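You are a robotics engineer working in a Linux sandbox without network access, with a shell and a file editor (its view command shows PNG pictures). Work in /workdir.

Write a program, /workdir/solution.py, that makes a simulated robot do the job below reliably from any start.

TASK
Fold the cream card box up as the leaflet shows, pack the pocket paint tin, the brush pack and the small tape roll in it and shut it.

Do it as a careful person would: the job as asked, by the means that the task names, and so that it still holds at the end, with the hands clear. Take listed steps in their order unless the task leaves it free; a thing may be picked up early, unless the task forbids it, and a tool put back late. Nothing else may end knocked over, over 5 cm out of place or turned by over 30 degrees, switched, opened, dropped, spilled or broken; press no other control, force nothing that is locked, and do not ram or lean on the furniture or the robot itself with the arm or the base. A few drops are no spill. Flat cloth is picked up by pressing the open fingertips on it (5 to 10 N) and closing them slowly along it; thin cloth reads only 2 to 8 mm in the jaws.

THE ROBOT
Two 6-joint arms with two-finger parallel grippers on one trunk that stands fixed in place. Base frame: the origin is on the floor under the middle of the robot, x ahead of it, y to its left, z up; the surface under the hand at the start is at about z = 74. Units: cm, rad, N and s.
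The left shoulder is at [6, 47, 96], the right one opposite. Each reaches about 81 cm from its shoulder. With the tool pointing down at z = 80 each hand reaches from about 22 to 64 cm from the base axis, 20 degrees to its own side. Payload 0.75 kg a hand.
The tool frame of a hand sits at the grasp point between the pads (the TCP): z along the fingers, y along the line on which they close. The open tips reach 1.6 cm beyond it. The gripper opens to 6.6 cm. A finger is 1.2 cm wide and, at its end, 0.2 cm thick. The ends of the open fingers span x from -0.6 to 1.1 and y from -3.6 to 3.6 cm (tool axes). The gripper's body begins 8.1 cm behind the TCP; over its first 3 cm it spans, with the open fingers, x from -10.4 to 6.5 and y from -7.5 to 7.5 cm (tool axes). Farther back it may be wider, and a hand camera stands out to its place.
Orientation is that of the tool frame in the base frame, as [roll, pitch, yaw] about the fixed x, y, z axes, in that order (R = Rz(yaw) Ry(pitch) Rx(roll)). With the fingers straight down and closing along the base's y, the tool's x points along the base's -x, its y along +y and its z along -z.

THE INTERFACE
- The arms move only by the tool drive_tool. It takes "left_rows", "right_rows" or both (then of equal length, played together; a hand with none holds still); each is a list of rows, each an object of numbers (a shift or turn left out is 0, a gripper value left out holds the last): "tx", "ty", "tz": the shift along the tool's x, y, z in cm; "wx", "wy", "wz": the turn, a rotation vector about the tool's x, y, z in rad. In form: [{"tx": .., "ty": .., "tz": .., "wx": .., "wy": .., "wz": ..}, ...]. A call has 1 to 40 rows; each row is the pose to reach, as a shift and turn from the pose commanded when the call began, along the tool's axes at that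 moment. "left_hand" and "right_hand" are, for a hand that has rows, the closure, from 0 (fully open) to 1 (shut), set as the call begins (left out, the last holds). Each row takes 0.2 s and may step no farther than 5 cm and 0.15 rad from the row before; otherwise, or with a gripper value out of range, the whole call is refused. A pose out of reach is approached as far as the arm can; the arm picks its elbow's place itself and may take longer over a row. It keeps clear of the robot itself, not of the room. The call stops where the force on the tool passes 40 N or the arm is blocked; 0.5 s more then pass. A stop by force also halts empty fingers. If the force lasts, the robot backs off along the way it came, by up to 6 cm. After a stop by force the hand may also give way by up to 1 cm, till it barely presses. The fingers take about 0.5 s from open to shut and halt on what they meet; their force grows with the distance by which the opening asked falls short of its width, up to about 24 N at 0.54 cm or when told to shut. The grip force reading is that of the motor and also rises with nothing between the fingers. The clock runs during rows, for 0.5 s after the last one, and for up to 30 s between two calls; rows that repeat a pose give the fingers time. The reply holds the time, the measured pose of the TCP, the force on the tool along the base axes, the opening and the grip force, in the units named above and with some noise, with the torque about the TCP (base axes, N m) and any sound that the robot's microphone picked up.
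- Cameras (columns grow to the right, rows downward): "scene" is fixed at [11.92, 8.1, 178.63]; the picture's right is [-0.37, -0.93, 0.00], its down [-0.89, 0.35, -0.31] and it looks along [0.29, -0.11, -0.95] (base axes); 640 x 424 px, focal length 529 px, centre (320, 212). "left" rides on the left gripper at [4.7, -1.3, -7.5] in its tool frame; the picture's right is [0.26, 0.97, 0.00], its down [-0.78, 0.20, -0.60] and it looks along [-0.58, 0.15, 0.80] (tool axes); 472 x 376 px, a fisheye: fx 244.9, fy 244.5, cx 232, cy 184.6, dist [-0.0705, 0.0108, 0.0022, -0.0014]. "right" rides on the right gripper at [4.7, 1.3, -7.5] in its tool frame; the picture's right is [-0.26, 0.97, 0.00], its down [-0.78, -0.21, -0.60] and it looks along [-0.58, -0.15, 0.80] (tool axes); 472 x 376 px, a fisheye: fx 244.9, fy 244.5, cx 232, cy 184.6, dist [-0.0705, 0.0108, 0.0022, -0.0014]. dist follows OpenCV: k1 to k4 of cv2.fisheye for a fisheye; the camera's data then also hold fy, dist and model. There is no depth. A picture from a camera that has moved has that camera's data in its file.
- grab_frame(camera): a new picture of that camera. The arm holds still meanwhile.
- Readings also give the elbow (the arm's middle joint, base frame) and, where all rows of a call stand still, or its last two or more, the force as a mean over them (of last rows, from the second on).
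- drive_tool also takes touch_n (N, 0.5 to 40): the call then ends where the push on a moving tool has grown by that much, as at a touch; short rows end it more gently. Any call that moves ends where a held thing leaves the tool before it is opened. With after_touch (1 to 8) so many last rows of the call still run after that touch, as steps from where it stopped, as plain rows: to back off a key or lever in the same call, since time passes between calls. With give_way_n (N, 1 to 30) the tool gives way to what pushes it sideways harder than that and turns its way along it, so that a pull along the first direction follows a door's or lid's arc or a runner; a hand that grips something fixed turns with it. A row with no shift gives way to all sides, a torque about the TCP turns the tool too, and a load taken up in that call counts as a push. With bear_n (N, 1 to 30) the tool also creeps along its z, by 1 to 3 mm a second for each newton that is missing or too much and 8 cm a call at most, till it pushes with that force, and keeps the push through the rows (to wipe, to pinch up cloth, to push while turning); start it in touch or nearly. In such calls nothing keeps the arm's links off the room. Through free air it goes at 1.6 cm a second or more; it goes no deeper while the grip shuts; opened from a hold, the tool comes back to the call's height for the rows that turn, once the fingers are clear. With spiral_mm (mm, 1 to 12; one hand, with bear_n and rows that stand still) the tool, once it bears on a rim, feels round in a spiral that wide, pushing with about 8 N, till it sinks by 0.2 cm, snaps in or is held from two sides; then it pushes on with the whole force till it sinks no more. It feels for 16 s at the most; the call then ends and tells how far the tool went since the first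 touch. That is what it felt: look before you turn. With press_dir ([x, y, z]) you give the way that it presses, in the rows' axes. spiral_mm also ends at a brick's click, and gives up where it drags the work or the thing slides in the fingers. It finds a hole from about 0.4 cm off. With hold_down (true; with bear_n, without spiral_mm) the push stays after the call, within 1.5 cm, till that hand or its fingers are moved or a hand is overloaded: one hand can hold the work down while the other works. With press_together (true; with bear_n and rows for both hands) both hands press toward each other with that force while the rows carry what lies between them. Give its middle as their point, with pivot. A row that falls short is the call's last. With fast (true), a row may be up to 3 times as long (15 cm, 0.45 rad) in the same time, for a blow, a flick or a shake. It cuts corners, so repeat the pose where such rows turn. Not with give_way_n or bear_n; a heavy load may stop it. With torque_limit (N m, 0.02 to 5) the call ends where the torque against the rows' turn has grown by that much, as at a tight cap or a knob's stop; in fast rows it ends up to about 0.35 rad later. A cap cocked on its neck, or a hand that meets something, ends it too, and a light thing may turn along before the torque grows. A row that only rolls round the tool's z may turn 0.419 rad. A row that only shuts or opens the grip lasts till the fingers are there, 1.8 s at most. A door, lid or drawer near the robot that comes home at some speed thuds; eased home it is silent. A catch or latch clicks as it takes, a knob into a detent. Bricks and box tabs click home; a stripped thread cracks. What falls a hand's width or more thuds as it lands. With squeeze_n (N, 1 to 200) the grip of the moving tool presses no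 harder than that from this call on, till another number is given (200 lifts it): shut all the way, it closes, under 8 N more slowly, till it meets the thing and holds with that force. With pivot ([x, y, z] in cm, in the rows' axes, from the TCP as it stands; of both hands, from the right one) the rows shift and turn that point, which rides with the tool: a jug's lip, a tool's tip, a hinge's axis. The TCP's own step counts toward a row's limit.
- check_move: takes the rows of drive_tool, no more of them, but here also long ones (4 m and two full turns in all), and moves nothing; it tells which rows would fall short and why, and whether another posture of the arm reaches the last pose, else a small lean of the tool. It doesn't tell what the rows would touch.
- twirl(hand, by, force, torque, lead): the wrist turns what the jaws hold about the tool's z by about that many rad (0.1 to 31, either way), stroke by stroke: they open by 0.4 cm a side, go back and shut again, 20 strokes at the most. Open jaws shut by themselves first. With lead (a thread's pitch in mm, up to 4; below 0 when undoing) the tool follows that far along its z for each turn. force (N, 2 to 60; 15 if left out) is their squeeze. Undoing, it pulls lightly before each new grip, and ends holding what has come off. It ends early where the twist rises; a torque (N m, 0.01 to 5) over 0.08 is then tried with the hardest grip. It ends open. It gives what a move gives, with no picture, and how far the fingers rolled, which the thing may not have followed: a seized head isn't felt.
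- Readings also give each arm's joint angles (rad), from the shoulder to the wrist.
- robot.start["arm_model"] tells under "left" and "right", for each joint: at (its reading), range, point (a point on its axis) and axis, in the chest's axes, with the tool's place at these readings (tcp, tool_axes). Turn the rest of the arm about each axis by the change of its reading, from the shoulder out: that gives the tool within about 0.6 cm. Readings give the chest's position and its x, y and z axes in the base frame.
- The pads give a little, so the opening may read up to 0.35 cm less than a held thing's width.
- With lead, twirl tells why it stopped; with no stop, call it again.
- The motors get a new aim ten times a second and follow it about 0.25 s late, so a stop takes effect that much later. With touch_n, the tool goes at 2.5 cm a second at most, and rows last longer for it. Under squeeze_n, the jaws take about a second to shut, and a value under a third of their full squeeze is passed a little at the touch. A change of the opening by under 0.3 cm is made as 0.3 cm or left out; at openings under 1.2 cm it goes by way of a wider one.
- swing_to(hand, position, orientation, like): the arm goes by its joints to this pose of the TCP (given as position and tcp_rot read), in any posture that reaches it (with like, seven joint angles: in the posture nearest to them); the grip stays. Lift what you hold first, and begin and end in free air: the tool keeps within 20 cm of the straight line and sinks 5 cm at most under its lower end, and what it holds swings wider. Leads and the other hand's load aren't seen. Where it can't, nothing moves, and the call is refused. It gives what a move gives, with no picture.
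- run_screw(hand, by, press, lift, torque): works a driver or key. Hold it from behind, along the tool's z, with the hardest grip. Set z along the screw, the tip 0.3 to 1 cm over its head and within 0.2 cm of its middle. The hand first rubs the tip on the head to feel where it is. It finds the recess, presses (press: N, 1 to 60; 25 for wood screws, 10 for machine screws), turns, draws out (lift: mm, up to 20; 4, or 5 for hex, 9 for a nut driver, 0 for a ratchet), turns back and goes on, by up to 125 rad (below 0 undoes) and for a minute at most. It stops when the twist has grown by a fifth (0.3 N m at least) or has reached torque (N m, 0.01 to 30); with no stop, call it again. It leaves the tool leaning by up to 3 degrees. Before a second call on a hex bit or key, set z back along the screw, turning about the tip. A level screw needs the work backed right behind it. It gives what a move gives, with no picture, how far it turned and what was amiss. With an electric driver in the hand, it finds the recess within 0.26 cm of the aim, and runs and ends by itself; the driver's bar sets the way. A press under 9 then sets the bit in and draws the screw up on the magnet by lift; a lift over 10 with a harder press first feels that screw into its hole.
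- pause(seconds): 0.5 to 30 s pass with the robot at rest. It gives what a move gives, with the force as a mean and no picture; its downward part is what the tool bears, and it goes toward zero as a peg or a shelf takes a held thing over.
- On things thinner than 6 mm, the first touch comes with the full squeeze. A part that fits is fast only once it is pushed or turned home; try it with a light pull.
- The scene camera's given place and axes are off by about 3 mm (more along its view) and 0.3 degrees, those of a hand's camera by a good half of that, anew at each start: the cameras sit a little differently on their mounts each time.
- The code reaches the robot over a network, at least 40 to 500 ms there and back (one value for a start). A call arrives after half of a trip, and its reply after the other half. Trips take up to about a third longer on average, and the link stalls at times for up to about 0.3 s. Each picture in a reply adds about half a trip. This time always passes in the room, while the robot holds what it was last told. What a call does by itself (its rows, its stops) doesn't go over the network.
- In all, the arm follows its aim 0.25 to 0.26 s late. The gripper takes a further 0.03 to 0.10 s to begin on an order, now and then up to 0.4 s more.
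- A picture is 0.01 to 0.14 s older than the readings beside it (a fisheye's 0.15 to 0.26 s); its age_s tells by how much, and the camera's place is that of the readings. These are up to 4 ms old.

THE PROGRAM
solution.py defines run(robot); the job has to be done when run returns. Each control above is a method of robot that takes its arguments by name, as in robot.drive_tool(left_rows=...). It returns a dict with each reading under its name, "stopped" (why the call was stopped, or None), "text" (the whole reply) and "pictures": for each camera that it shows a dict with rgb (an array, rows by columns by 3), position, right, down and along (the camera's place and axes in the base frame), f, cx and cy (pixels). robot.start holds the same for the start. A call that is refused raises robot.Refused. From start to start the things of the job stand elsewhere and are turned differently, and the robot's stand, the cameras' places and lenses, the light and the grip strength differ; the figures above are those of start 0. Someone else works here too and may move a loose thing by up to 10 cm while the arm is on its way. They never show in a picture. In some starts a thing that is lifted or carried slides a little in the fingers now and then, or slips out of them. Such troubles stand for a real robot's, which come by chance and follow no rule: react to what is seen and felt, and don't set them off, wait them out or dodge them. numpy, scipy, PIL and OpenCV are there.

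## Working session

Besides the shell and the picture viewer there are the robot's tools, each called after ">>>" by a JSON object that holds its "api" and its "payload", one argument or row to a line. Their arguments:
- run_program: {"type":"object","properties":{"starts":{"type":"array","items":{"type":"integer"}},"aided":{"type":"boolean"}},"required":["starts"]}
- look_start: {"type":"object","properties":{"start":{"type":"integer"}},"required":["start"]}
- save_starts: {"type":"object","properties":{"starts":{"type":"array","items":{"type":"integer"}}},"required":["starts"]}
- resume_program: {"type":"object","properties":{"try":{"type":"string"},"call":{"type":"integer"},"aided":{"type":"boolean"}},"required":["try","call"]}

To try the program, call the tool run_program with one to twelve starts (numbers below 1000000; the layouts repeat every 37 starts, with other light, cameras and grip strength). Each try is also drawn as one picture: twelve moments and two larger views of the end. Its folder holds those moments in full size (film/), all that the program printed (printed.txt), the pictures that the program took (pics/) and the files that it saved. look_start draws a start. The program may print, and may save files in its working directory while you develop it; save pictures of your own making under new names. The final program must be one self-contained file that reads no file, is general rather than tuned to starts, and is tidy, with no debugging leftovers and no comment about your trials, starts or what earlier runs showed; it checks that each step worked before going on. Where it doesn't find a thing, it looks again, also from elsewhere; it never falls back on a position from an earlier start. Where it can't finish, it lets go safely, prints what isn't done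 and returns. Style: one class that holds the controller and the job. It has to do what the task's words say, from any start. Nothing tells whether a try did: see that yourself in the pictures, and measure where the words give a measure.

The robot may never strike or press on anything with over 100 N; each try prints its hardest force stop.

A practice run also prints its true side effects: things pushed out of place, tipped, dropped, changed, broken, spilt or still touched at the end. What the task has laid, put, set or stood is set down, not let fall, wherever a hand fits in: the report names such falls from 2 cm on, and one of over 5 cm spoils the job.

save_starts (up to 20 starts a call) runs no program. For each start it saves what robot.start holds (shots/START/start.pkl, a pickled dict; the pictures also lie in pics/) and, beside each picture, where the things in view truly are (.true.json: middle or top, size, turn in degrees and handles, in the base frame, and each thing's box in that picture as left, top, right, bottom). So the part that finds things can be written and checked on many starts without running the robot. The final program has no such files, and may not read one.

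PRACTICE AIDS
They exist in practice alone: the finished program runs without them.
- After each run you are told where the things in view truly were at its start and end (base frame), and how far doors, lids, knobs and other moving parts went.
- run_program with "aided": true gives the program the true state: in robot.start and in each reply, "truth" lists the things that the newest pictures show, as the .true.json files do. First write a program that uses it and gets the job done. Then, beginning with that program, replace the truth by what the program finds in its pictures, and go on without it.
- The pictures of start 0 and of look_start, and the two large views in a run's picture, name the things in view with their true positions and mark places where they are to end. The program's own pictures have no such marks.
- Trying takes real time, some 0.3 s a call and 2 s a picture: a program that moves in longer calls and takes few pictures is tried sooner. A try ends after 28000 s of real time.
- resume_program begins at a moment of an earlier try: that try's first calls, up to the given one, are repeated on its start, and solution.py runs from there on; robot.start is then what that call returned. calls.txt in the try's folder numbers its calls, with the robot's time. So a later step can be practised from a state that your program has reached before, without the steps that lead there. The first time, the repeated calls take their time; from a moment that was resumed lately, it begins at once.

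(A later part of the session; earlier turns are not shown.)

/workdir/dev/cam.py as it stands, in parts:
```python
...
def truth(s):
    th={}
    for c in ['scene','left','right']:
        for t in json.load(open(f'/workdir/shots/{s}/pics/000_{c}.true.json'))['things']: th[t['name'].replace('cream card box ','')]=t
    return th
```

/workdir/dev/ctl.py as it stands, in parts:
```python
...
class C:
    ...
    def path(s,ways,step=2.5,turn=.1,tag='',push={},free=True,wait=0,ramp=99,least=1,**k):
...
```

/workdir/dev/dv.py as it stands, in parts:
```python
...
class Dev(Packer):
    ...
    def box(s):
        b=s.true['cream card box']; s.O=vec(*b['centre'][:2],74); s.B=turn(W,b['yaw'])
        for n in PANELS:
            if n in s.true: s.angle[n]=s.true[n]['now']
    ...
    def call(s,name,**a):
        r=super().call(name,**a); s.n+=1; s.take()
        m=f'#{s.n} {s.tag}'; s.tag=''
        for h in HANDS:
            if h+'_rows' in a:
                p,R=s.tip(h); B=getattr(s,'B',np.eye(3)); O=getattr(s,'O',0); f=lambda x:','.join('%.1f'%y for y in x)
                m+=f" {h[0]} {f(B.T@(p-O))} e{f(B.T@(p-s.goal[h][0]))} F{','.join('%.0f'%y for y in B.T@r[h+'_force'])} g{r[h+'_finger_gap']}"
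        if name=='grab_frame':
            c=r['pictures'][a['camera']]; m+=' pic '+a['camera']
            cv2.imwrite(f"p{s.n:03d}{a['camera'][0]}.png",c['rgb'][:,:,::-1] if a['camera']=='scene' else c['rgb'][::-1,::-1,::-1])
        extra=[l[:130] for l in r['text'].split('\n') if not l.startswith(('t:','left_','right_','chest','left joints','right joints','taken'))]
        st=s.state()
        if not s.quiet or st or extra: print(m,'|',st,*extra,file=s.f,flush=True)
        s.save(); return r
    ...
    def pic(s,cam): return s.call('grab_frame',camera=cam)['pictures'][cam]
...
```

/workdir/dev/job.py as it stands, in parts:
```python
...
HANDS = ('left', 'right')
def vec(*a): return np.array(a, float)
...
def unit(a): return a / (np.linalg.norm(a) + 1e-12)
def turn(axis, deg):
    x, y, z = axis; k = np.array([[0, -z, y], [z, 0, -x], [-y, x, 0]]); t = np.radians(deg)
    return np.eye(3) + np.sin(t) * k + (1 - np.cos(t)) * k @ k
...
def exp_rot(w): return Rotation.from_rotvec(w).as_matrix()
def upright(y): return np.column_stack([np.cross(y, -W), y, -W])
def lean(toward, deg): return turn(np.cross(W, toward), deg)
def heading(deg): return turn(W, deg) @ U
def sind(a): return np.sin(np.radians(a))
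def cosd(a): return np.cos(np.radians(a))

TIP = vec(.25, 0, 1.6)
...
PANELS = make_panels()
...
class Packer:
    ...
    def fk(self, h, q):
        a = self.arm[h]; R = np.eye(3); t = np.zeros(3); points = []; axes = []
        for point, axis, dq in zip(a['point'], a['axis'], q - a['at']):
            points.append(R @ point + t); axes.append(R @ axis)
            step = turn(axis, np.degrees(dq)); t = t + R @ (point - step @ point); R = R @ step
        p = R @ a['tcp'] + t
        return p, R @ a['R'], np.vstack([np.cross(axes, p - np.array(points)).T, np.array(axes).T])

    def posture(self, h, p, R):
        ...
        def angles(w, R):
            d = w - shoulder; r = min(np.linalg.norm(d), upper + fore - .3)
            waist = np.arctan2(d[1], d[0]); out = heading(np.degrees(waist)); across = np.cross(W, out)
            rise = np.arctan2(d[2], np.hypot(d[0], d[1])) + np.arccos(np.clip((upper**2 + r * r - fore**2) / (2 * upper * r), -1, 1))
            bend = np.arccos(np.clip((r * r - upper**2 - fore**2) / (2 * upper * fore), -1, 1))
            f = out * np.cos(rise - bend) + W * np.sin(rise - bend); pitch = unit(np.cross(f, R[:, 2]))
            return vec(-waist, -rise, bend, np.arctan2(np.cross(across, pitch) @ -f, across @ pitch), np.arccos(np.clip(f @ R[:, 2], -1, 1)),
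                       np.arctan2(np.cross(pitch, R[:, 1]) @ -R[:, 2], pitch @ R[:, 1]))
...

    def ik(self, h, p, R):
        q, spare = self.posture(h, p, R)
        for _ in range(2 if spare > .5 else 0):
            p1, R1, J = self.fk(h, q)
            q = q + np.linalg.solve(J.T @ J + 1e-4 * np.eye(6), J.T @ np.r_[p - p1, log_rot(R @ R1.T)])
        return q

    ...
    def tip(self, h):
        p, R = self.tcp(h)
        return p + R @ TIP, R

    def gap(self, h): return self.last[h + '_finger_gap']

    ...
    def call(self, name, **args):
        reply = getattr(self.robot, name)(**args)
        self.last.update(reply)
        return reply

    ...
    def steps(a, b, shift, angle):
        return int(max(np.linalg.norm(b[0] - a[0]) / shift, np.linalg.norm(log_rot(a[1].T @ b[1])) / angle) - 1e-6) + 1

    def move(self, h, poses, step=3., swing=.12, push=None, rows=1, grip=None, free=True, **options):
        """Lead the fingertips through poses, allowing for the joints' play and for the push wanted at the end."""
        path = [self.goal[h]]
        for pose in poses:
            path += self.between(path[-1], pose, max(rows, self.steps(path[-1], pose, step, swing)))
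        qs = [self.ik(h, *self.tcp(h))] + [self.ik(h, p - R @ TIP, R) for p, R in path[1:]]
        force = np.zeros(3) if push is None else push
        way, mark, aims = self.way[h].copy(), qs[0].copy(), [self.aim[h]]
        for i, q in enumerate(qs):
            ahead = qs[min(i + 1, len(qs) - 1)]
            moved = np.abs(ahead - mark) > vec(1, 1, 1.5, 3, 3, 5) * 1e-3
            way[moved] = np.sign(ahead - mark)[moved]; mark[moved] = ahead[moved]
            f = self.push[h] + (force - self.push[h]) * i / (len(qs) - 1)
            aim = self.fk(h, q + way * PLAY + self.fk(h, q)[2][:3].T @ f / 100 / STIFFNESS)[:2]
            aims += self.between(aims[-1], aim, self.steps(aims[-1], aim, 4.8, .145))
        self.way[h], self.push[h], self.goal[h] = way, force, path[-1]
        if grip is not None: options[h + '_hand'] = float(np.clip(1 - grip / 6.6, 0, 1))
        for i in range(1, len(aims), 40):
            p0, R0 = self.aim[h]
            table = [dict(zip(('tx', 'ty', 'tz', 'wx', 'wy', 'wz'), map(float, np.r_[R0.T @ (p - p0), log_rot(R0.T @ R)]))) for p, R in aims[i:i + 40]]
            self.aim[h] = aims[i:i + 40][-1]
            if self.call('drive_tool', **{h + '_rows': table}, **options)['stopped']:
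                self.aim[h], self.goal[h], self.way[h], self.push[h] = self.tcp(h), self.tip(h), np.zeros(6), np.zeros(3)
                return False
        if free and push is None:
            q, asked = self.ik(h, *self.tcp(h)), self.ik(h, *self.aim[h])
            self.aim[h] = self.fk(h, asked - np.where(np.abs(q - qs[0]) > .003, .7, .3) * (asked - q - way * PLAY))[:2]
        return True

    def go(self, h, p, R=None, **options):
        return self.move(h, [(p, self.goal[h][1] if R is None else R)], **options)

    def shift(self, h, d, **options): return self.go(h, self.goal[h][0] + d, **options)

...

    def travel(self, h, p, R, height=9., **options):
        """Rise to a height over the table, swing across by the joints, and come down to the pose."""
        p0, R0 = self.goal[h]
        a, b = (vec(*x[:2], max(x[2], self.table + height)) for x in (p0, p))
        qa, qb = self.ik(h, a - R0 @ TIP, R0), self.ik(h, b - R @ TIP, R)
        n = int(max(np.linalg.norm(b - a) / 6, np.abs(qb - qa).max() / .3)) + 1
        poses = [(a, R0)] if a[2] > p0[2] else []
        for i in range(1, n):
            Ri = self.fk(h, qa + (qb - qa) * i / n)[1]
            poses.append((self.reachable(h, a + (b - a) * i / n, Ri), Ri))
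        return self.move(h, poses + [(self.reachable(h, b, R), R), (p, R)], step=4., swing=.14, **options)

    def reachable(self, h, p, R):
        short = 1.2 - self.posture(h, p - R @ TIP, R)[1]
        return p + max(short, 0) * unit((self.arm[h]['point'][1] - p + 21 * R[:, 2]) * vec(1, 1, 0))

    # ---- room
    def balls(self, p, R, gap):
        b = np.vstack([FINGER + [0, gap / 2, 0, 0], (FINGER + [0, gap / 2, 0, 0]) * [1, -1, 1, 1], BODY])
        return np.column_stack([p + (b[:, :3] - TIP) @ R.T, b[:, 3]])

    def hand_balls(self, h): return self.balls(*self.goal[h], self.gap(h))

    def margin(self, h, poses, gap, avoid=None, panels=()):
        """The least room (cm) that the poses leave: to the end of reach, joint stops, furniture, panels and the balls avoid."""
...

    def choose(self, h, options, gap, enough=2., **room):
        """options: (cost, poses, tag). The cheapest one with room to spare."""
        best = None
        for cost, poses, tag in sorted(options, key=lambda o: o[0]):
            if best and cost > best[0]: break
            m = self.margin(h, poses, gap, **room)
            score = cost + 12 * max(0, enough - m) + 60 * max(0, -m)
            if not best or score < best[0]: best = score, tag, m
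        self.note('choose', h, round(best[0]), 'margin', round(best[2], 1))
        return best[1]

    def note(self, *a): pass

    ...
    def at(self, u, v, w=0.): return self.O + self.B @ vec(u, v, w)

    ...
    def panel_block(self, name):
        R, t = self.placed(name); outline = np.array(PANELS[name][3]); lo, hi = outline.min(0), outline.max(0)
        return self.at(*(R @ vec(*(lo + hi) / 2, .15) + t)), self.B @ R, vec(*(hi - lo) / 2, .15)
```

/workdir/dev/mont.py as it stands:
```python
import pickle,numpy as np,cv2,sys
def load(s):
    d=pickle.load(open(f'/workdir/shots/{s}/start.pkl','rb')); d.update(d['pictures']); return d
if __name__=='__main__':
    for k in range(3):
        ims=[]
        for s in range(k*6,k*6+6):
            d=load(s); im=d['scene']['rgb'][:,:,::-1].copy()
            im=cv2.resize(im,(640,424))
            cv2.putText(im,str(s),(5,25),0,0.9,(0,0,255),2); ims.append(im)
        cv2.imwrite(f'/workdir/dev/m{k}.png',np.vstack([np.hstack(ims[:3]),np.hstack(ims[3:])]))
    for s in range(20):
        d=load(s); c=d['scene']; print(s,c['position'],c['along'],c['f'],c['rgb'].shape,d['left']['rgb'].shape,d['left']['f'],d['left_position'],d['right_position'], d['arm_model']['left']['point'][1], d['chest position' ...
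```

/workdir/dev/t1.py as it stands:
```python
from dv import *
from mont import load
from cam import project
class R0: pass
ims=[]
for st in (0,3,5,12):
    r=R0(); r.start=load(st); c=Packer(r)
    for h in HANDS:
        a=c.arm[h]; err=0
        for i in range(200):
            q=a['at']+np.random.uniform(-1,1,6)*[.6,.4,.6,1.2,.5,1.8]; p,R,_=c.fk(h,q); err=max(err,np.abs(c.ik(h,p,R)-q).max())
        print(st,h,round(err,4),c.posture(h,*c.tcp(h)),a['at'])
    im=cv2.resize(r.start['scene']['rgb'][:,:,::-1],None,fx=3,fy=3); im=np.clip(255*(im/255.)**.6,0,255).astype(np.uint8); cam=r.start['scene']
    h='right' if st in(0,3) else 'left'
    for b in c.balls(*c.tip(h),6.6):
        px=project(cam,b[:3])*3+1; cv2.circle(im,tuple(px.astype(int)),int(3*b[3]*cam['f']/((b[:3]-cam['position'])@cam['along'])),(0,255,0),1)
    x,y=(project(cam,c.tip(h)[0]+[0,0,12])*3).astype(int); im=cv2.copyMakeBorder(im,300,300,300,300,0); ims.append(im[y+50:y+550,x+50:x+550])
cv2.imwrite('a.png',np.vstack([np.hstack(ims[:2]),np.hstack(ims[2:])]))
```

```bash
cd /workdir/dev
python3 -c "
from mont import load
d=load(0); m=d['arm_model']['right']; print(m['range'],m['axis'],m['at'])"
python3 - <<'E'
s=open('job.py').read()
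old=s[s.index("            return vec(-waist, -rise, bend"):s.index("    def ik(self")]
new='''            return (vec(waist, -rise, bend, np.arctan2(np.cross(across, pitch) @ f, across @ pitch), np.arccos(np.clip(f @ R[:, 2], -1, 1)),
                        np.arctan2(np.cross(pitch, R[:, 1]) @ R[:, 2], pitch @ R[:, 1])), np.array([W, across, across, f, pitch, R[:, 2]]))
        w = p + R @ a['R'].T @ (wrist - a['tcp'])
        home, axes = angles(wrist, a['R'])
        return a['at'] + (angles(w, R)[0] - home) * np.sign((axes * a['axis']).sum(1)), upper + fore - np.linalg.norm(w - shoulder)

'''
s=s.replace(old,new)
old=s[s.index("    def travel(self"):s.index("    def reachable(self")]
new='''    def travel(self, h, p, R, height=9., **options):
        """Back out along the fingers to a height over the table, swing across by the joints, and go in along the fingers."""
        p0, R0 = self.goal[h]
        a, b = (self.reachable(h, x + r[:, 2] * max(self.table + height - x[2], 0) / min(r[2, 2], -.6), r) for x, r in ((p0, R0), (p, R)))
        qa, qb = self.ik(h, a - R0 @ TIP, R0), self.ik(h, b - R @ TIP, R)
        n = int(max(np.linalg.norm(b - a) / 6, np.abs(qb - qa).max() / .3)) + 1
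        poses = [(a, R0)] if a[2] > p0[2] + .1 else []
        for i in range(1, n):
            Ri = self.fk(h, qa + (qb - qa) * i / n)[1]
            poses.append((self.reachable(h, a + (b - a) * i / n, Ri), Ri))
        return self.move(h, poses + [(b, R), (p, R)], step=4., swing=.14, **options)

    def park(self, h, **options):
        """Out of the other hand's way, on the hand's own side."""
        s = 1 if h == 'left' else -1
        p = vec(32, np.clip(self.O[1] + s * 27, -40, 42), self.table + 16)
        self.travel(h, p, lean(s * V, 10) @ upright(heading(90 - s * 45)), **options)

'''
s=s.replace(old,new)
old=s[s.index("    def choose(self"):s.index("    def note(self")]
new='''    def ranked(self, h, options, gap, keep=1, enough=1.5, **room):
        """options are (cost, poses, tag); gives the best as (cost with a penalty for lack of room, poses, tag)."""
        best = []
        for cost, poses, tag in sorted(options, key=lambda o: o[0]):
            if len(best) == keep and cost > best[-1][0]: break
            m = self.margin(h, poses, gap, **room)
            best = sorted(best + [(cost + 15 * max(0, enough - m) + 60 * max(0, -m), poses, tag)], key=lambda o: o[0])[:keep]
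        return best

    def toward(self, h, p): return unit((self.arm[h]['point'][1] - p) * vec(1, 1, 0))

    def attitudes(self, h, p, leans=(0, 12, 24, 34, 44)):
        """(cost, R) of the ways a shut hand may stand over a point."""
        home = self.toward(h, p)
        for deg in leans:
            for side in (0, 30, -30, 60, -60, 90, -90) if deg else (0,):
                for roll in (0, 45, -45, 90, -90, 135, -135):
                    yield deg * .6 + abs(side) * .06 + abs(roll) * .05, lean(turn(W, side) @ home, deg) @ upright(turn(W, roll - 90) @ home)

    def standing(self, *but): return [n for n in PANELS if n not in but and self.panel_block(n)[0][2] > self.table + .6]

    def team(self, work, gap, spots, panels=None):
        """work: {hand: options}; spots(tag): (cost, u, v) where the other hand may hold the card down. Gives both hands' parts."""
        best = None
        panels = self.standing() if panels is None else panels
        options = sorted([(*o, h) for h in work for o in self.ranked(h, work[h], gap, keep=6)], key=lambda o: o[0])
        for cost, poses, tag, h in options:
            if best and cost + 10 > best[0]: break
            other = HANDS[h == 'left']
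            holds = [(c + extra, [(self.at(u, v, .3), R)], (u, v)) for extra, u, v in spots(tag) for c, R in self.attitudes(other, self.at(u, v))]
            c, hold, spot = self.ranked(other, holds, 0, avoid=np.vstack([self.balls(p, R, gap) for p, R in poses]), panels=panels)[0]
            if not best or cost + c < best[0]: best = cost + c, h, tag, other, hold[0], cost, spot
        self.note('team', best[1], round(best[5]), round(best[0] - best[5]), best[6], 'lean', np.round(self.B.T @ -best[4][1][:, 2], 2))
        return best[1:5]

    def hold(self, h, p, R, force=20):
        self.travel(h, p - 1.5 * R[:, 2], R, grip=0)
        self.go(h, p, step=.5, push=-2 * W)
        self.shift(h, 0, push=-force * W, rows=3)

    def let_go(self, h):
        self.shift(h, 1. * W, step=.3)

'''
s=s.replace(old,new)
s+='''
    # ---- folding
    def hinge(self, name, along):
        """A point on a flat-lying panel's hinge, and the panel's outward direction, in the base frame."""
        _, (u, v), out, _ = PANELS[name]
        return self.at(*(vec(u, along, .15) if out[0] else vec(along, v, .15))), self.B @ out

    @staticmethod
    def pad(p, R, out, gap, finger=1):
        """The pose that puts the end of the outer (1) or inner (-1) finger at p."""
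        return p - R[:, 1] * np.sign(R[:, 1] @ out) * finger * gap / 2, R

    def pad_now(self, h, out, finger=1):
        p, R = self.tip(h)
        return p + R[:, 1] * np.sign(R[:, 1] @ out) * finger * self.gap(h) / 2

    @staticmethod
    def arc(pivot, out, radius, deg, off=0.):
        return pivot + (radius * cosd(deg) + off * sind(deg)) * out + (radius * sind(deg) - off * cosd(deg)) * W

    def pry(self, h, pivot, out, width, R, until=38):
        """Push a fingertip against the flat panel's edge, so that it drags the edge up along its arc."""
        edge = pivot + out * width; edge[2] = self.table
        low = .5 * abs(R[2, 0])
        self.travel(h, *self.pad(edge + out * 1. + W * 1.5, R, out, 6.6), grip=6.6)
        self.go(h, *self.pad(edge + out * .9 + W * (low + .1), R, out, 6.6), step=.4, push=-3 * W)
        edge[2] = self.pad_now(h, out)[2]
        self.go(h, *self.pad(edge, R, out, 6.6), step=.3, push=-3 * out - 1.5 * W)
        self.shift(h, 0, push=-9 * out - .5 * W, rows=4)
        pivot = self.pad_now(h, out) - out * width
        for _ in range(9):
            d = self.pad_now(h, out) - pivot; deg = np.degrees(np.arcsin(np.clip(d[2] / width, 0, 1)))
            self.note('pry %.0f r %.2f' % (deg, np.hypot(d @ out, d[2])))
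            if deg > until or np.hypot(d @ out, d[2]) < width - .9: break
            ahead = deg + (9 if deg < 8 else 13)
            self.go(h, *self.pad(self.arc(pivot, out, width, ahead), R, out, 6.6), step=.2, push=self.arc(0, out, -9, deg, -1.5))
        self.shift(h, 0, push=self.push[h], rows=8, free=False)
        self.go(h, *self.pad(pivot + out * (width + 1.3) + W * 2.2, R, out, 6.6), step=.8)

    def fold(self, name, width, to, alongs, holds):
        """Raise a flat panel and bend it far enough over for it to stay standing."""
        work = {}
        for h in HANDS:
            work[h] = []
            for along, sideways, flip, tilt in itertools.product(alongs, (0, 12, 24, 36, -12, -24, -36), (1, -1), (22, 14)):
                pivot, out = self.hinge(name, along)
                side = np.cross(W, out); side *= np.sign(side @ self.toward(h, pivot))
                R1, R2 = (lean(out, t) @ lean(side, sideways) @ upright(out * flip) for t in (8, tilt))
                poses = [self.pad(self.arc(pivot, out, r, a), R, out, 6.6) for r, a, R in ((width + 1, 0, R1), (width + 1, 5, R2), (width - 1, 70, R2), (width - 1.1, to, R2))]
                work[h].append((abs(sideways - 10) * .7 + (22 - tilt) * 2 + abs(along - np.mean(alongs)) * .5, poses, (along, R1, R2, sideways, tilt)))
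        h, (along, R1, R2, *info), other, hold = self.team(work, 6.6, lambda tag: holds(tag[0]))
        self.note(name, along, info)
        pivot, out = self.hinge(name, along)
        self.park(h); self.hold(other, *hold)
        self.pry(h, pivot, out, width, R1)
        def reach(r, a, off=0): return self.pad(self.arc(pivot, out, r, a, off), R2, out, 6.6)
        self.move(h, [reach(width + 1.2, 6), reach(width, 8)], step=1)
        self.move(h, [reach(width - .5, 20), reach(width - .9, 40)] + [reach(width - 1.1, a, .2) for a in np.linspace(60, to, 6)], step=.8, push=-2 * W)
        self.wait(4)
        self.move(h, [reach(width - .9, a, .4) for a in np.linspace(to - 20, 62, 4)], step=1.5)
        self.park(h); self.let_go(other)

    def wait(self, seconds): self.call('pause', seconds=seconds)

    def fold_side(self, name):
        s = PANELS[name][2][0]
        self.fold(name, 4.95, 141, (-5.5, -3, 0, 3, 5.5), lambda v: [(c, -s * u, v) for c, u in ((0, 3), (1, 5), (2, 0))])

    def fold_ear(self, name, to=142):
        side, (_, v), out, _ = PANELS[name]
        s = PANELS[side][2][0]
        pivot = self.at(s * 8.85, v, 4.5)
        inward, out = self.B @ (-s * U), self.B @ out
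        def ring(a, r=3.6): return pivot + r * (cosd(a) * out + sind(a) * inward)
        angles = np.linspace(-35, to - 17, 8)
        work = {h: [(c, [(ring(a) + 1.5 * R[:, 2], R) for a in angles[[0, 3, 7]]], R) for c, R in self.attitudes(h, pivot, (0, 12, 24))] for h in HANDS}
        spots = [(0, u, w) for u in (-4, 0, 4) for w in (-3, 3)] + [(15, 0, -10.5), (15, 0, 10.5), (25, -4 * s, -16), (25, 0, 16)]
        h, R, other, hold = self.team(work, 0, lambda tag: spots)
        self.park(h); self.hold(other, *hold, force=15)
        self.travel(h, ring(angles[0]) + 1.5 * R[:, 2], R, grip=0)
        self.move(h, [(ring(a) + 1.5 * R[:, 2], R) for a in angles[1:]], step=1)
        self.wait(4)
        self.move(h, [(ring(a) + 1.5 * R[:, 2], R) for a in np.linspace(to - 40, 45, 3)], step=1.5)
        self.park(h); self.let_go(other)
'''
open('job.py','w').write(s)
E
sed -i "s/l.startswith(('t:',/l.startswith(('t:','stops so',/" dv.py
python3 t1.py | cut -c1-20
cat > fake.py <<'E'
"""kinematic stand-in for the robot, to catch errors and time the planner"""
from dv import *
from mont import load
from cam import truth
import time
class Fake:
    def __init__(s,st):
        s.start=load(st); s.start['truth']=[t|{'name':t['name']} for t in truth(st).values()]
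        s.p={h:(np.array(s.start[h+'_position']),Rotation.from_euler('xyz',s.start[h+'_tcp_rot']).as_matrix()) for h in HANDS}; s.t=0
    def drive_tool(s,**a):
        r={'stopped':None,'text':'t:'}
        for h in HANDS:
            if h+'_rows' in a:
                w=a[h+'_rows'][-1]; p,R=s.p[h]; s.p[h]=p,R=p+R@[w['tx'],w['ty'],w['tz']],R@exp_rot([w['wx'],w['wy'],w['wz']]); s.t+=.5+.2*len(a[h+'_rows'])
                r[h+'_position']=p; r[h+'_tcp_rot']=Rotation.from_matrix(R).as_euler('xyz')
                if h+'_hand' in a: r[h+'_finger_gap']=6.6*(1-a[h+'_hand'])
        return r
    def pause(s,seconds): s.t+=seconds; return {'text':'t:','stopped':None}
E
mkdir -p /tmp/w; cat > t2.py <<'E'
from fake import *
os.chdir('/tmp/w')
r=Fake(13); c=Dev(r); c.box(); c.quiet=True; t=time.time()
for n in ('far','near'): c.fold_side(n); c.angle[n]=84
for n in PANELS:
    if 'ear' in n.split(): c.fold_ear(n); c.angle[n]=84
print(time.time()-t,r.t,c.n)
E
python3 t2.py; grep -v pry /tmp/w/log.txt
```

```text
[[-3.05433, 3.05433], [-1.81514, 1.22173], [0.0, 0.0], [0.03491, 3.10669], [-3.05433, 3.05433], [-1.8326, 2.19911], [-3.05433, 3.05433]] [[0.0, 0.0, 1.0], [-0.6481, 0.7616, 0.0], [0.0, 0.0, 0.0], [-0.6481, 0.7616, 0.0], [0.7616, 0.6481, -0.0062], [-0.6481, 0.7616, 0.001], [-0.0078, -0.0053, -1.0]] [0.70511, 0.11414, 0.0, 1.46293, 0.00105, 1.57411, 0.70389]
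0 left 0.0 (array([0
0 right 0.0 (array([
3 left 0.0 (array([0
3 right 0.0 (array([
5 left 0.0 (array([0
5 right 0.0 (array([
12 left 0.6232 (arra
12 right 0.0 (array(
    team left 44 18 (np.float64(-5.0), 5.5) lean [-0.19 -0.36  0.91]
    far 5.5 [36, 14]Traceback (most recent call last):
  File "/workdir/dev/t2.py", line 4, in <module>
    for n in ('far','near'): c.fold_side(n); c.angle[n]=84
                             ~~~~~~~~~~~^^^
  File "/workdir/dev/job.py", line 336, in fold_side
    self.fold(name, 4.95, 141, (-5.5, -3, 0, 3, 5.5), lambda v: [(c, -s * u, v) for c, u in ((0, 3), (1, 5), (2, 0))])
    ~~~~~~~~~^^^^^^^^^^^^^^^^^^^^^^^^^^^^^^^^^^^^^^^^^^^^^^^^^^^^^^^^^^^^^^^^^^^^^^^^^^^^^^^^^^^^^^^^^^^^^^^^^^^^^^^^^
  File "/workdir/dev/job.py", line 323, in fold
    self.park(h); self.hold(other, *hold)
    ~~~~~~~~~^^^
  File "/workdir/dev/job.py", line 180, in park
    self.travel(h, p, lean(s * V, 10) @ upright(heading(90 - s * 45)), **options)
    ~~~~~~~~~~~^^^^^^^^^^^^^^^^^^^^^^^^^^^^^^^^^^^^^^^^^^^^^^^^^^^^^^^^^^^^^^^^^^
  File "/workdir/dev/job.py", line 174, in travel
    return self.move(h, poses + [(b, R), (p, R)], step=4., swing=.14, **options)
           ~~~~~~~~~^^^^^^^^^^^^^^^^^^^^^^^^^^^^^^^^^^^^^^^^^^^^^^^^^^^^^^^^^^^^
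  File "/workdir/dev/dv.py", line 48, in move
    r=super().move(*a,**k); s.save(); return r
  File "/workdir/dev/job.py", line 147, in move
    if self.call('drive_tool', **{h + '_rows': table}, **options)['stopped']:
       ~~~~~~~~~^^^^^^^^^^^^^^^^^^^^^^^^^^^^^^^^^^^^^^^^^^^^^^^^^
  File "/workdir/dev/dv.py", line 39, in call
    m+=f" {h[0]} {f(B.T@(p-O))} e{f(B.T@(p-s.goal[h][0]))} F{','.join('%.0f'%y for y in B.T@r[h+'_force'])} g{r[h+'_finger_gap']}"
                                                                                            ~^^^^^^^^^^^^
KeyError: 'left_force'
```

```bash
cd /workdir/dev; python3 - <<'E'
s=open('job.py').read()
old=s[s.index("    def fold(self"):s.index("    def wait(self")]
new='''    def pry_options(self, name, width, alongs, sweep, hands=HANDS):
        work = {h: [] for h in hands}
        for h, along, sideways, flip in itertools.product(hands, alongs, (0, 10, 20, 30, 38, -10, -20, -30), (1, -1)):
            pivot, out = self.hinge(name, along)
            side = np.cross(W, out); side *= np.sign(side @ self.toward(h, pivot))
            R = lean(out, 8) @ lean(side, sideways) @ upright(out * flip)
            poses = [self.pad(pivot + out * a + W * z, R, out, 6.6) for a, z in [(width + 1.2, 0)] + sweep]
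            work[h].append((abs(sideways - 10) * .7 + abs(along - np.mean(alongs)) * .5, poses, (along, R, sideways)))
        return work

    def scoop(self, h, pivot, out, width, R):
        """Get behind a panel that has been pried up, and carry its edge along on the pad."""
        self.move(h, [self.pad(pivot + out * (width + .8) + W * .55, R, out, 6.6)], step=1)
        self.move(h, [self.pad(self.arc(pivot, out, width, a) - out * .2 - W * z, R, out, 6.6) for a, z in ((20, 1.1), (35, 1.4), (50, 1.5), (65, 1.5))], step=.6, push=-2 * out)

    def fold(self, name, width, to, alongs, holds):
        """Raise a flat panel and bend it far enough over for it to stay standing."""
        r = width - 1.1
        work = self.pry_options(name, width, alongs, [(0, r), (r * cosd(to), r * sind(to))])
        h, (along, R, *info), other, hold = self.team(work, 6.6, lambda tag: holds(tag[0]))
        self.note(name, along, info)
        pivot, out = self.hinge(name, along)
        self.park(h); self.hold(other, *hold)
        self.pry(h, pivot, out, width, R)
        self.scoop(h, pivot, out, width, R)
        def reach(r, a, off=0): return self.pad(self.arc(pivot, out, r, a, off), R, out, 6.6)
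        self.move(h, [reach(r, a, .2) for a in np.linspace(85, to, 5)], step=.8, push=-2 * W)
        self.wait(4)
        self.move(h, [reach(r + .2, a, .4) for a in np.linspace(to - 20, 66, 4)], step=1.5)
        self.park(h); self.let_go(other)

'''
s=s.replace(old,new)
s=s.replace("""        p = vec(32, np.clip(self.O[1] + s * 27, -40, 42), self.table + 16)
""","""        p = vec(32, np.clip(self.O[1] + s * 27, -40, 42), self.table + 16)
        if np.linalg.norm(p - self.goal[h][0]) < 3: return
""")
open('job.py','w').write(s)
E
sed -i "s/r\[h+'_position'\]=p;/r[h+'_position']=p; r[h+'_force']=[0,0,0];/" fake.py; python3 t2.py; grep -v pry /tmp/w/log.txt
```

```text
    team left 19 18 (np.float64(-5.0), 5.5) lean [-0.19 -0.36  0.91]
    far 5.5 [30]Traceback (most recent call last):
  File "/workdir/dev/t2.py", line 4, in <module>
    for n in ('far','near'): c.fold_side(n); c.angle[n]=84
                             ~~~~~~~~~~~^^^
  File "/workdir/dev/job.py", line 345, in fold_side
    self.fold(name, 4.95, 141, (-5.5, -3, 0, 3, 5.5), lambda v: [(c, -s * u, v) for c, u in ((0, 3), (1, 5), (2, 0))])
    ~~~~~~~~~^^^^^^^^^^^^^^^^^^^^^^^^^^^^^^^^^^^^^^^^^^^^^^^^^^^^^^^^^^^^^^^^^^^^^^^^^^^^^^^^^^^^^^^^^^^^^^^^^^^^^^^^^
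  File "/workdir/dev/job.py", line 332, in fold
    self.park(h); self.hold(other, *hold)
    ~~~~~~~~~^^^
  File "/workdir/dev/job.py", line 181, in park
    self.travel(h, p, lean(s * V, 10) @ upright(heading(90 - s * 45)), **options)
    ~~~~~~~~~~~^^^^^^^^^^^^^^^^^^^^^^^^^^^^^^^^^^^^^^^^^^^^^^^^^^^^^^^^^^^^^^^^^^
  File "/workdir/dev/job.py", line 174, in travel
    return self.move(h, poses + [(b, R), (p, R)], step=4., swing=.14, **options)
           ~~~~~~~~~^^^^^^^^^^^^^^^^^^^^^^^^^^^^^^^^^^^^^^^^^^^^^^^^^^^^^^^^^^^^
  File "/workdir/dev/dv.py", line 48, in move
    r=super().move(*a,**k); s.save(); return r
  File "/workdir/dev/job.py", line 147, in move
    if self.call('drive_tool', **{h + '_rows': table}, **options)['stopped']:
       ~~~~~~~~~^^^^^^^^^^^^^^^^^^^^^^^^^^^^^^^^^^^^^^^^^^^^^^^^^
  File "/workdir/dev/dv.py", line 39, in call
    m+=f" {h[0]} {f(B.T@(p-O))} e{f(B.T@(p-s.goal[h][0]))} F{','.join('%.0f'%y for y in B.T@r[h+'_force'])} g{r[h+'_finger_gap']}"
                                                                                                              ~^^^^^^^^^^^^^^^^^
KeyError: 'left_finger_gap'
```

```bash
cd /workdir/dev; sed -i "s/g{r\[h+'_finger_gap'\]}/g{s.gap(h):.1f}/" dv.py; python3 t2.py; grep -v pry /tmp/w/log.txt | sed 's/np.float64//g'
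cd ..; cat > solution.py <<'E'
import sys,time; sys.path.insert(0,'/workdir/dev')
from dv import *
def run(robot):
    c=Dev(robot); c.box()
    c.park('left'); c.park('right'); c.pic('scene')
    for n in ('far','near'): c.fold_side(n); c.box()
    c.pic('scene')
    for n in PANELS:
        if 'ear' in n.split(): c.note(n); c.fold_ear(n); c.box()
    c.park('left'); c.park('right'); c.pic('scene')
E
```

```text
8.657816171646118 194.70000000000005 75
    team left 19 18 ((-5.0), 5.5) lean [-0.19 -0.36  0.91]
    far 5.5 [30]
#1  l -8.0,27.1,16.3 e-0.1,0.1,0.3 F0,0,0 g6.6 | B=39.9,2.0,0.0/0/0
    team left 0 32 ((5.0), 0) lean [-0.1  -0.69  0.72]
    near 0 [10]
    team right 2 4 (4, 3) lean [0. 0. 1.]
    team left 2 12 (4, -3) lean [-0.13 -0.16  0.98]
    team right 7 12 (-4, 3) lean [-0.12  0.17  0.98]
    team left 0 7 (-4, -3) lean [0. 0. 1.]
```

```bash
cd /workdir/dev; python3 - <<'E'
s=open('job.py').read()
old=s[s.index("    def travel(self"):s.index("    def park(self")]
new='''    def travel(self, h, p, R, height=9., **options):
        """Back out along the fingers to a height over the table, swing across clear of the other hand, and go in along the fingers."""
        p0, R0 = self.goal[h]
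        routes = []
        for extra, aside, early in itertools.product((0, 6, 12), (0, 9, 18), (1, .4, 2.5)):
            a, b = (self.reachable(h, x + r[:, 2] * max(self.table + height + extra - x[2], 0) / min(r[2, 2], -.6), r) for x, r in ((p0, R0), (p, R)))
            routes.append((extra + aside * .8 + 2 * (early != 1), lambda a=a, b=b, aside=aside, early=early: self.route(h, a, R0, b, R, aside, early), None))
        other = self.hand_balls(HANDS[h == 'left'])
        score, poses, _ = self.ranked(h, routes, max(self.gap(h), options.get('grip', 0)), enough=1., avoid=other, panels=self.standing())[0]
        if score > 12: self.note('travel', h, round(score))
        return self.move(h, poses + [(p, R)], step=4., swing=.14, **options)

    def route(self, h, a, Ra, b, Rb, aside, early):
        qa, qb = self.ik(h, a - Ra @ TIP, Ra), self.ik(h, b - Rb @ TIP, Rb)
        n = int(max((np.linalg.norm(b - a) + 2 * aside) / 4, np.abs(qb - qa).max() / .2)) + 1
        poses = [(a, Ra)]
        for t in np.arange(1, n) / n:
            R = self.fk(h, qa + (qb - qa) * t**early)[1]
            poses.append((self.reachable(h, a + (b - a) * t + self.toward(h, b) * aside * np.sin(np.pi * t), R), R))
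        return poses + [(b, Rb)]

'''
s=s.replace(old,new)
s=s.replace("""            m = self.margin(h, poses, gap, **room)
""","""            if callable(poses): poses = poses()
            m = self.margin(h, poses, gap, **room)
""")
s=s.replace("short = 1.2 - self.posture","short = 2.3 - self.posture")
s=s.replace("""        path = [self.goal[h]]
        for pose in poses:
""","""        path = [self.goal[h]]
        for pose in poses:
            if pose is not poses[-1] and self.steps(path[-1], pose, .05, .003) == 1: continue
""")
open('job.py','w').write(s)
E
python3 t2.py; grep -v pry /tmp/w/log.txt | sed 's/np.float64//g'
```

```text
9.172057867050171 201.90000000000003 75
    team left 19 18 ((-5.0), 5.5) lean [-0.19 -0.36  0.91]
    far 5.5 [30]
#1  l -8.0,27.1,16.3 e-0.1,0.1,0.3 F0,0,0 g6.6 | B=39.9,2.0,0.0/0/0
    team left 0 32 ((5.0), 0) lean [-0.1  -0.69  0.72]
    near 0 [10]
    team right 2 4 (4, 3) lean [0. 0. 1.]
    team left 2 12 (4, -3) lean [-0.13 -0.16  0.98]
    team right 7 12 (-4, 3) lean [-0.12  0.17  0.98]
    team left 0 7 (-4, -3) lean [0. 0. 1.]
```

>>> {"api": "run_program", "payload": {
  "starts": [13],
  "aided": true
}}

```text
start 13: the program ran to its end; ended at 268 s after 90 calls; force stops 0; side effects: none; picture: runs/016_start13/film.png
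truly, at the start (base frame, cm): cream card box middle [39.9, 2.0, 74.1], turned 0.0 degrees; pocket paint tin middle [62.4, -29.0, 74.8], turned -166.0 degrees; cream card box inside top [39.9, 2.2, 74.3], turned 0.0 degrees; brush pack middle [41.8, -26.2, 74.8], turned 32.0 degrees; small tape roll middle [28.0, -22.1, 74.9], turned 157.0 degrees; cream card box left side middle [28.8, 2.1, 74.1], turned to 0.0 degrees (shut 90.0, open 0.0); cream card box front wall middle [39.9, -8.6, 74.1], turned to -0.0 degrees (shut 90.0, open 0.0); cream card box back wall middle [39.9, 12.7, 74.1], turned to -0.0 degrees (shut 90.0, open 0.0); cream card box left front ear middle [28.8, -8.7, 74.1], turned to -0.0 degrees (shut 90.0, open 0.0); cream card box left back ear middle [28.8, 12.7, 74.1], turned to 0.0 degrees (shut 90.0, open 0.0); cream card box wall top middle [39.9, -11.4, 74.1], turned to -0.0 degrees (shut 90.0, open 0.0); cream card box right side middle [51.0, 2.0, 74.1], turned to 0.0 degrees (shut 90.0, open 0.0); cream card box inner wall middle [39.9, -14.1, 74.1], turned to 0.0 degrees (shut 90.0, open 0.0); cream card box right front ear middle [51.0, -8.7, 74.1], turned to -0.0 degrees (shut 90.0, open 0.0); cream card box right back ear middle [51.0, 12.6, 74.1], turned to 0.0 degrees (shut 90.0, open 0.0); cream card box lid middle [40.0, 22.8, 74.1], turned to 0.0 degrees (shut 90.0, open 0.0)
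truly, at the end (base frame, cm): cream card box middle [39.8, 2.5, 74.2], turned 2.0 degrees; pocket paint tin middle [62.4, -29.0, 74.8], turned -166.0 degrees; cream card box inside top [39.8, 2.7, 74.3], turned 2.0 degrees; brush pack middle [41.8, -26.2, 74.8], turned 32.0 degrees; small tape roll middle [28.0, -22.1, 74.9], turned 157.0 degrees; cream card box left lid wing middle [29.1, 23.3, 74.2], turned to 0.0 degrees (shut 90.0, open 0.0); cream card box lid flap middle [38.8, 32.9, 74.1], turned to 0.0 degrees (shut 90.0, open 0.0); cream card box lid middle [39.1, 23.3, 74.1], turned to 0.0 degrees (shut 90.0, open 0.0); grey paint pot middle [30.5, 43.8, 75.2], turned 90.0 degrees; violet paint pot middle [37.1, 43.8, 75.2], turned 90.0 degrees; cream card box inner wall middle [40.3, -13.6, 74.2], turned to -0.0 degrees (shut 90.0, open 0.0); cream card box wall top middle [40.2, -10.9, 74.2], turned to -0.0 degrees (shut 90.0, open 0.0); cream card box left front ear middle [29.0, -8.5, 74.2], turned to -0.0 degrees (shut 90.0, open 0.0); ochre paint pot middle [43.7, 43.8, 75.2], turned 90.0 degrees; cream card box left back ear middle [28.4, 12.8, 74.2], turned to 0.0 degrees (shut 90.0, open 0.0); cream card box right lid wing middle [49.2, 23.9, 74.2], turned to 0.0 degrees (shut 90.0, open 0.0)
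truly, parts that move: cream card box left side turns from 90 (shut) to 0 (open) degrees: 0 at the start, 0 to 16.4 on the way, 1.7 at the end; cream card box front wall turns from 90 (shut) to 0 (open) degrees: -0 at the start, -0 to -0 on the way, 0 at the end; cream card box back wall turns from 90 (shut) to 0 (open) degrees: -0 at the start, -0 to -0 on the way, -0 at the end; cream card box left front ear turns from 90 (shut) to 0 (open) degrees: -0 at the start, -0 to -0 on the way, -0 at the end; cream card box left back ear turns from 90 (shut) to 0 (open) degrees: 0 at the start, 0 to 0 on the way, 0 at the end; cream card box wall top turns from 90 (shut) to 0 (open) degrees: -0 at the start, -0 to -0 on the way, -0 at the end; cream card box right side turns from 90 (shut) to 0 (open) degrees: 0 at the start, 0 to 13.8 on the way, 1 at the end; cream card box inner wall turns from 90 (shut) to 0 (open) degrees: 0 at the start, 0 to 0 on the way, -0 at the end
```

```bash
cd /workdir/dev; ./lg 200| sed 's/np.float64//g' | cut -c1-150
```

```text
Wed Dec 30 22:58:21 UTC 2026
/workdir/runs/016_start13
#1  l -8.0,26.9,15.7 e-0.1,-0.1,-0.3 F7,-5,-0 g6.6 | B=39.9,2.0,0.0/0/0
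#2  r -7.8,-27.1,15.9 e0.1,-0.1,-0.1 F2,0,4 g6.6 | 
#3  pic scene | 
    team left 19 18 ((-5.0), 5.5) lean [-0.19 -0.36  0.91]
    far 5.5 [30]
#4  r -5.1,4.8,1.1 e0.2,-0.2,-0.6 F-6,-11,4 g0.0 | 
#5  r -4.9,5.6,0.7 e0.1,0.1,0.4 F-7,-11,11 g0.0 | B=40.1,2.5,0.0/0/0
#6  r -4.9,5.6,0.7 e0.1,0.1,0.4 F6,14,28 g0.0 | 
#7  l 11.1,5.4,2.1 e-0.2,-0.1,0.1 F-11,7,4 g6.6 | B=40.1,2.4,0.0/0/0
#8  l 11.1,5.7,0.7 e-0.1,0.2,-0.1 F5,1,15 g6.5 | 
#9  l 10.5,5.7,0.8 e0.1,0.2,0.0 F17,-5,0 g6.6 | 
#10  l 10.4,5.6,0.8 e0.1,0.1,0.1 F7,5,6 g6.6 | 
    pry 0 r 4.95
#11  l 10.1,5.9,1.4 e-0.2,0.3,-0.2 F21,-5,-6 g6.6 | F=6 B=39.9,2.5,0.0/1/0
    pry 6 r 4.69
#12  l 10.0,6.0,1.5 e-0.2,0.4,-0.6 F24,-8,-5 g6.6 | F=8
    pry 8 r 4.62
#13  l 10.0,6.1,1.6 e-0.2,0.5,-0.6 F17,-4,-6 g6.6 | B=39.8,2.5,0.0/1/0
    pry 8 r 4.55
#14  l 9.8,6.2,1.9 e-0.3,0.6,-0.7 F25,-7,-6 g6.6 | F=12 B=39.8,2.6,0.0/1/0
    pry 12 r 4.47
#15  l 9.8,6.3,1.9 e-0.2,0.7,-0.9 F11,2,-5 g6.6 | B=39.7,2.6,0.0/2/0
    pry 12 r 4.42
#16  l 9.6,6.4,2.0 e-0.3,0.8,-0.9 F25,-8,-6 g6.6 | F=14
    pry 14 r 4.35
#17  l 8.6,5.4,2.5 e-1.2,-0.3,-0.5 F0,-2,-3 g6.6 | F=0
    pry 18 r 3.53
#18  l 7.6,5.3,1.8 e-2.3,-0.3,-1.2 F6,-5,-3 g6.6 | 
#19  l 11.8,5.7,2.6 e0.1,0.1,-0.3 F-13,7,3 g6.6 | 
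#20  l 11.1,5.6,1.0 e0.0,0.1,-0.2 F4,-1,2 g6.6 | 
#21  l 6.5,5.4,3.1 e-0.8,-0.1,-0.5 F12,-7,-5 g6.6 | F=1
#22  l 2.3,5.6,2.6 e-0.2,0.1,-0.6 F10,-7,-4 g6.6 | 
#23 wait | 
#24  l 7.3,5.5,4.2 e-0.1,0.0,0.0 F-12,6,2 g6.6 | 
#25  l -8.0,27.0,16.3 e-0.1,-0.0,0.3 F7,-5,-1 g6.6 | 
#26  r -4.8,5.4,1.0 e0.2,-0.1,-0.3 F3,8,-4 g0.0 | B=39.8,2.6,0.1/2/0
    team right 0 29 ((5.0), 0) lean [-0.11  0.69  0.72]
    near 0 [10]
#27  r -9.0,-26.7,16.1 e-0.3,0.0,0.1 F7,6,-1 g0.0 | B=39.8,2.5,0.0/2/0
#28  l 4.9,0.8,1.3 e0.0,-0.2,-0.1 F-6,7,4 g0.0 | 
#29  l 5.2,-0.1,0.5 e0.2,-0.1,0.2 F-5,4,10 g0.0 | B=40.1,2.0,0.0/2/0
#30  l 5.2,-0.0,0.4 e0.2,-0.0,0.1 F13,-15,23 g0.0 | B=40.1,2.1,0.0/2/0
#31  r -11.0,-0.3,1.4 e0.3,-0.3,-0.6 F-5,-9,2 g6.6 | 
#32  r -11.2,0.1,0.8 e0.1,0.1,0.1 F1,1,14 g6.6 | 
#33  r -10.3,-0.1,0.7 e0.0,-0.1,-0.0 F-7,-11,4 g6.6 | B=40.1,2.2,0.0/2/0
#34  r -10.2,0.1,0.8 e0.1,0.1,-0.0 F-10,-4,5 g6.6 | 
    pry 0 r 4.95
#35  r -10.2,0.0,1.1 e-0.0,-0.0,-0.4 F-11,-1,-7 g6.6 | N=4
    pry 4 r 4.91
#36  r -10.2,0.1,1.4 e-0.0,0.1,-0.5 F-8,4,-6 g6.6 | N=7 B=40.1,2.3,0.0/2/0
    pry 7 r 4.91
#37  r -10.2,0.2,1.5 e-0.1,0.1,-0.6 F-8,7,-7 g6.6 | N=9
    pry 9 r 4.92
#38  r -10.0,0.1,2.1 e-0.1,0.1,-0.4 F-11,-0,-8 g6.6 | N=16
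    pry 16 r 4.90
#39  r -8.0,-0.6,3.2 e1.6,-0.7,0.0 F1,2,-5 g6.6 | N=2
    pry 28 r 3.55
#40  r -7.8,-0.6,3.2 e1.8,-0.7,0.1 F-4,-7,1 g6.6 | 
#41  r -11.6,-0.2,2.7 e-0.1,-0.2,-0.3 F6,13,-4 g6.6 | B=40.1,2.4,0.0/2/0
#42  r -11.1,0.1,1.5 e0.0,0.1,0.3 F-4,-9,3 g6.6 | 
#43  r -6.8,-0.2,3.7 e0.4,-0.2,0.1 F-6,-11,2 g6.6 | 
#44  r -3.0,-0.2,2.6 e-0.4,-0.2,-0.6 F-8,-11,1 g6.6 | 
#45 wait | 
#46  r -7.5,-0.2,3.6 e-0.1,-0.2,-0.5 F8,13,-3 g6.6 | 
#47  r -9.3,-26.8,16.4 e-0.5,-0.1,0.4 F7,6,-1 g6.6 | 
#48  l 4.8,0.5,0.6 e-0.2,0.5,-0.7 F5,-4,-6 g0.0 | B=39.7,2.6,0.1/2/0
#49  pic scene | 
    near front ear
    team right 2 4 (4, 3) lean [0. 0. 1.]
#50  l 4.1,2.9,1.8 e0.1,-0.1,0.0 F2,-2,3 g0.0 | 
#51  l 3.9,3.2,0.3 e-0.1,0.2,0.0 F-3,3,13 g0.0 | B=39.8,2.6,0.0/2/0
#52  l 3.9,3.1,0.3 e-0.1,0.1,0.0 F6,-7,10 g0.0 | B=39.8,2.5,0.0/2/0
#53  r -10.5,-10.9,2.9 e0.4,-0.1,-0.1 F-2,-2,3 g0.0 | B=39.8,2.6,0.0/2/0
#54  r -5.8,-5.8,2.8 e0.1,-0.0,-0.2 F-7,-11,2 g0.0 | 
#55 wait | 
#56  r -6.6,-10.4,2.7 e-0.3,-0.0,-0.3 F8,10,-3 g0.0 | 
#57  r -8.6,-26.2,16.3 e0.0,0.5,0.3 F7,5,0 g0.0 | 
#58  l 4.3,2.9,1.5 e0.3,-0.1,0.2 F-2,3,-3 g0.0 | B=39.8,2.6,0.1/2/0
    near back ear
    team left 2 12 (4, -3) lean [-0.14 -0.16  0.98]
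#59  l -6.9,27.2,15.9 e-0.0,-0.0,-0.1 F7,-4,-1 g0.0 | 
#60  r 3.8,-3.6,1.5 e0.0,-0.3,-0.3 F-9,-10,3 g0.0 | 
#61  r 4.0,-2.8,0.5 e-0.0,0.2,0.2 F-10,-12,6 g0.0 | B=40.0,2.9,0.1/2/0
#62  r 4.0,-2.7,0.4 e0.0,0.3,0.1 F16,18,21 g0.0 | B=40.0,3.0,0.0/2/0
#63  l -11.0,11.2,2.9 e-0.1,0.4,-0.1 F1,-1,4 g0.0 | B=40.0,2.9,0.0/2/0
#64  l -5.9,5.8,2.7 e-0.0,0.0,-0.3 F-6,8,2 g0.0 | 
#65 wait | 
#66  l -6.3,10.6,2.8 e0.0,0.2,-0.2 F6,-7,-4 g0.0 | 
#67  l -7.1,27.1,16.0 e-0.3,-0.1,0.0 F6,-5,-1 g0.0 | B=39.9,2.9,0.0/2/0
#68  r 3.8,-3.1,0.7 e-0.2,-0.1,-0.6 F-2,-1,-4 g0.0 | B=39.7,2.5,0.1/2/0
    far front ear
    team right 9 7 (-4, 3) lean [0. 0. 1.]
#69  r -8.6,-26.8,16.0 e0.1,-0.1,-0.0 F7,5,-1 g0.0 | 
#70  l -3.6,2.9,1.3 e0.4,-0.1,-0.5 F2,-2,2 g0.0 | 
#71  l -4.2,3.1,0.4 e-0.2,0.1,0.1 F2,-4,13 g0.0 | B=39.7,2.5,0.0/2/0
#72  l -4.2,3.0,0.4 e-0.2,0.0,0.1 F-5,5,23 g0.0 | 
#73  r 10.8,-10.2,2.7 e-0.2,0.3,-0.3 F-13,-10,2 g0.0 | B=39.8,2.5,0.0/2/0
#74  r 6.0,-5.7,2.9 e-0.0,-0.2,-0.1 F-12,-13,2 g0.0 | 
#75 wait | 
#76  r 6.2,-10.2,2.7 e-0.2,-0.2,-0.4 F12,11,-4 g0.0 | 
#77  r -8.4,-26.5,16.4 e0.2,0.2,0.4 F8,6,-1 g0.0 | 
#78  l -3.9,3.3,1.2 e0.1,0.3,-0.1 F-1,1,-6 g0.0 | B=39.8,2.6,0.1/2/0
    far back ear
    team left 0 7 (-4, -3) lean [0. 0. 1.]
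#79  l -7.4,27.3,16.2 e-0.5,-0.0,0.2 F7,-5,-1 g0.0 | 
#80  r -3.8,-3.3,1.5 e0.2,-0.3,-0.3 F2,3,4 g0.0 | 
#81  r -4.1,-3.1,0.4 e-0.1,-0.1,0.1 F4,4,17 g0.0 | B=39.8,2.6,0.0/2/0
#82  r -4.1,-3.1,0.4 e-0.1,-0.1,0.1 F3,2,22 g0.0 | 
#83  l 10.6,10.6,2.6 e-0.3,-0.2,-0.4 F3,-2,2 g0.0 | 
#84  l 6.2,6.0,3.0 e0.3,0.2,-0.0 F-10,10,2 g0.0 | 
#85 wait | 
#86  l 6.3,10.5,2.7 e-0.0,0.1,-0.3 F10,-9,-5 g0.0 | 
#87  l -7.1,27.2,16.1 e-0.3,-0.0,0.1 F7,-5,-1 g0.0 | 
#88  r -4.1,-3.3,0.8 e-0.1,-0.3,-0.5 F-1,-0,-4 g0.0 | B=39.8,2.5,0.1/2/0
#89  r -8.9,-26.7,16.2 e-0.1,0.0,0.2 F7,6,-1 g0.0 | 
#90  pic scene | 
```

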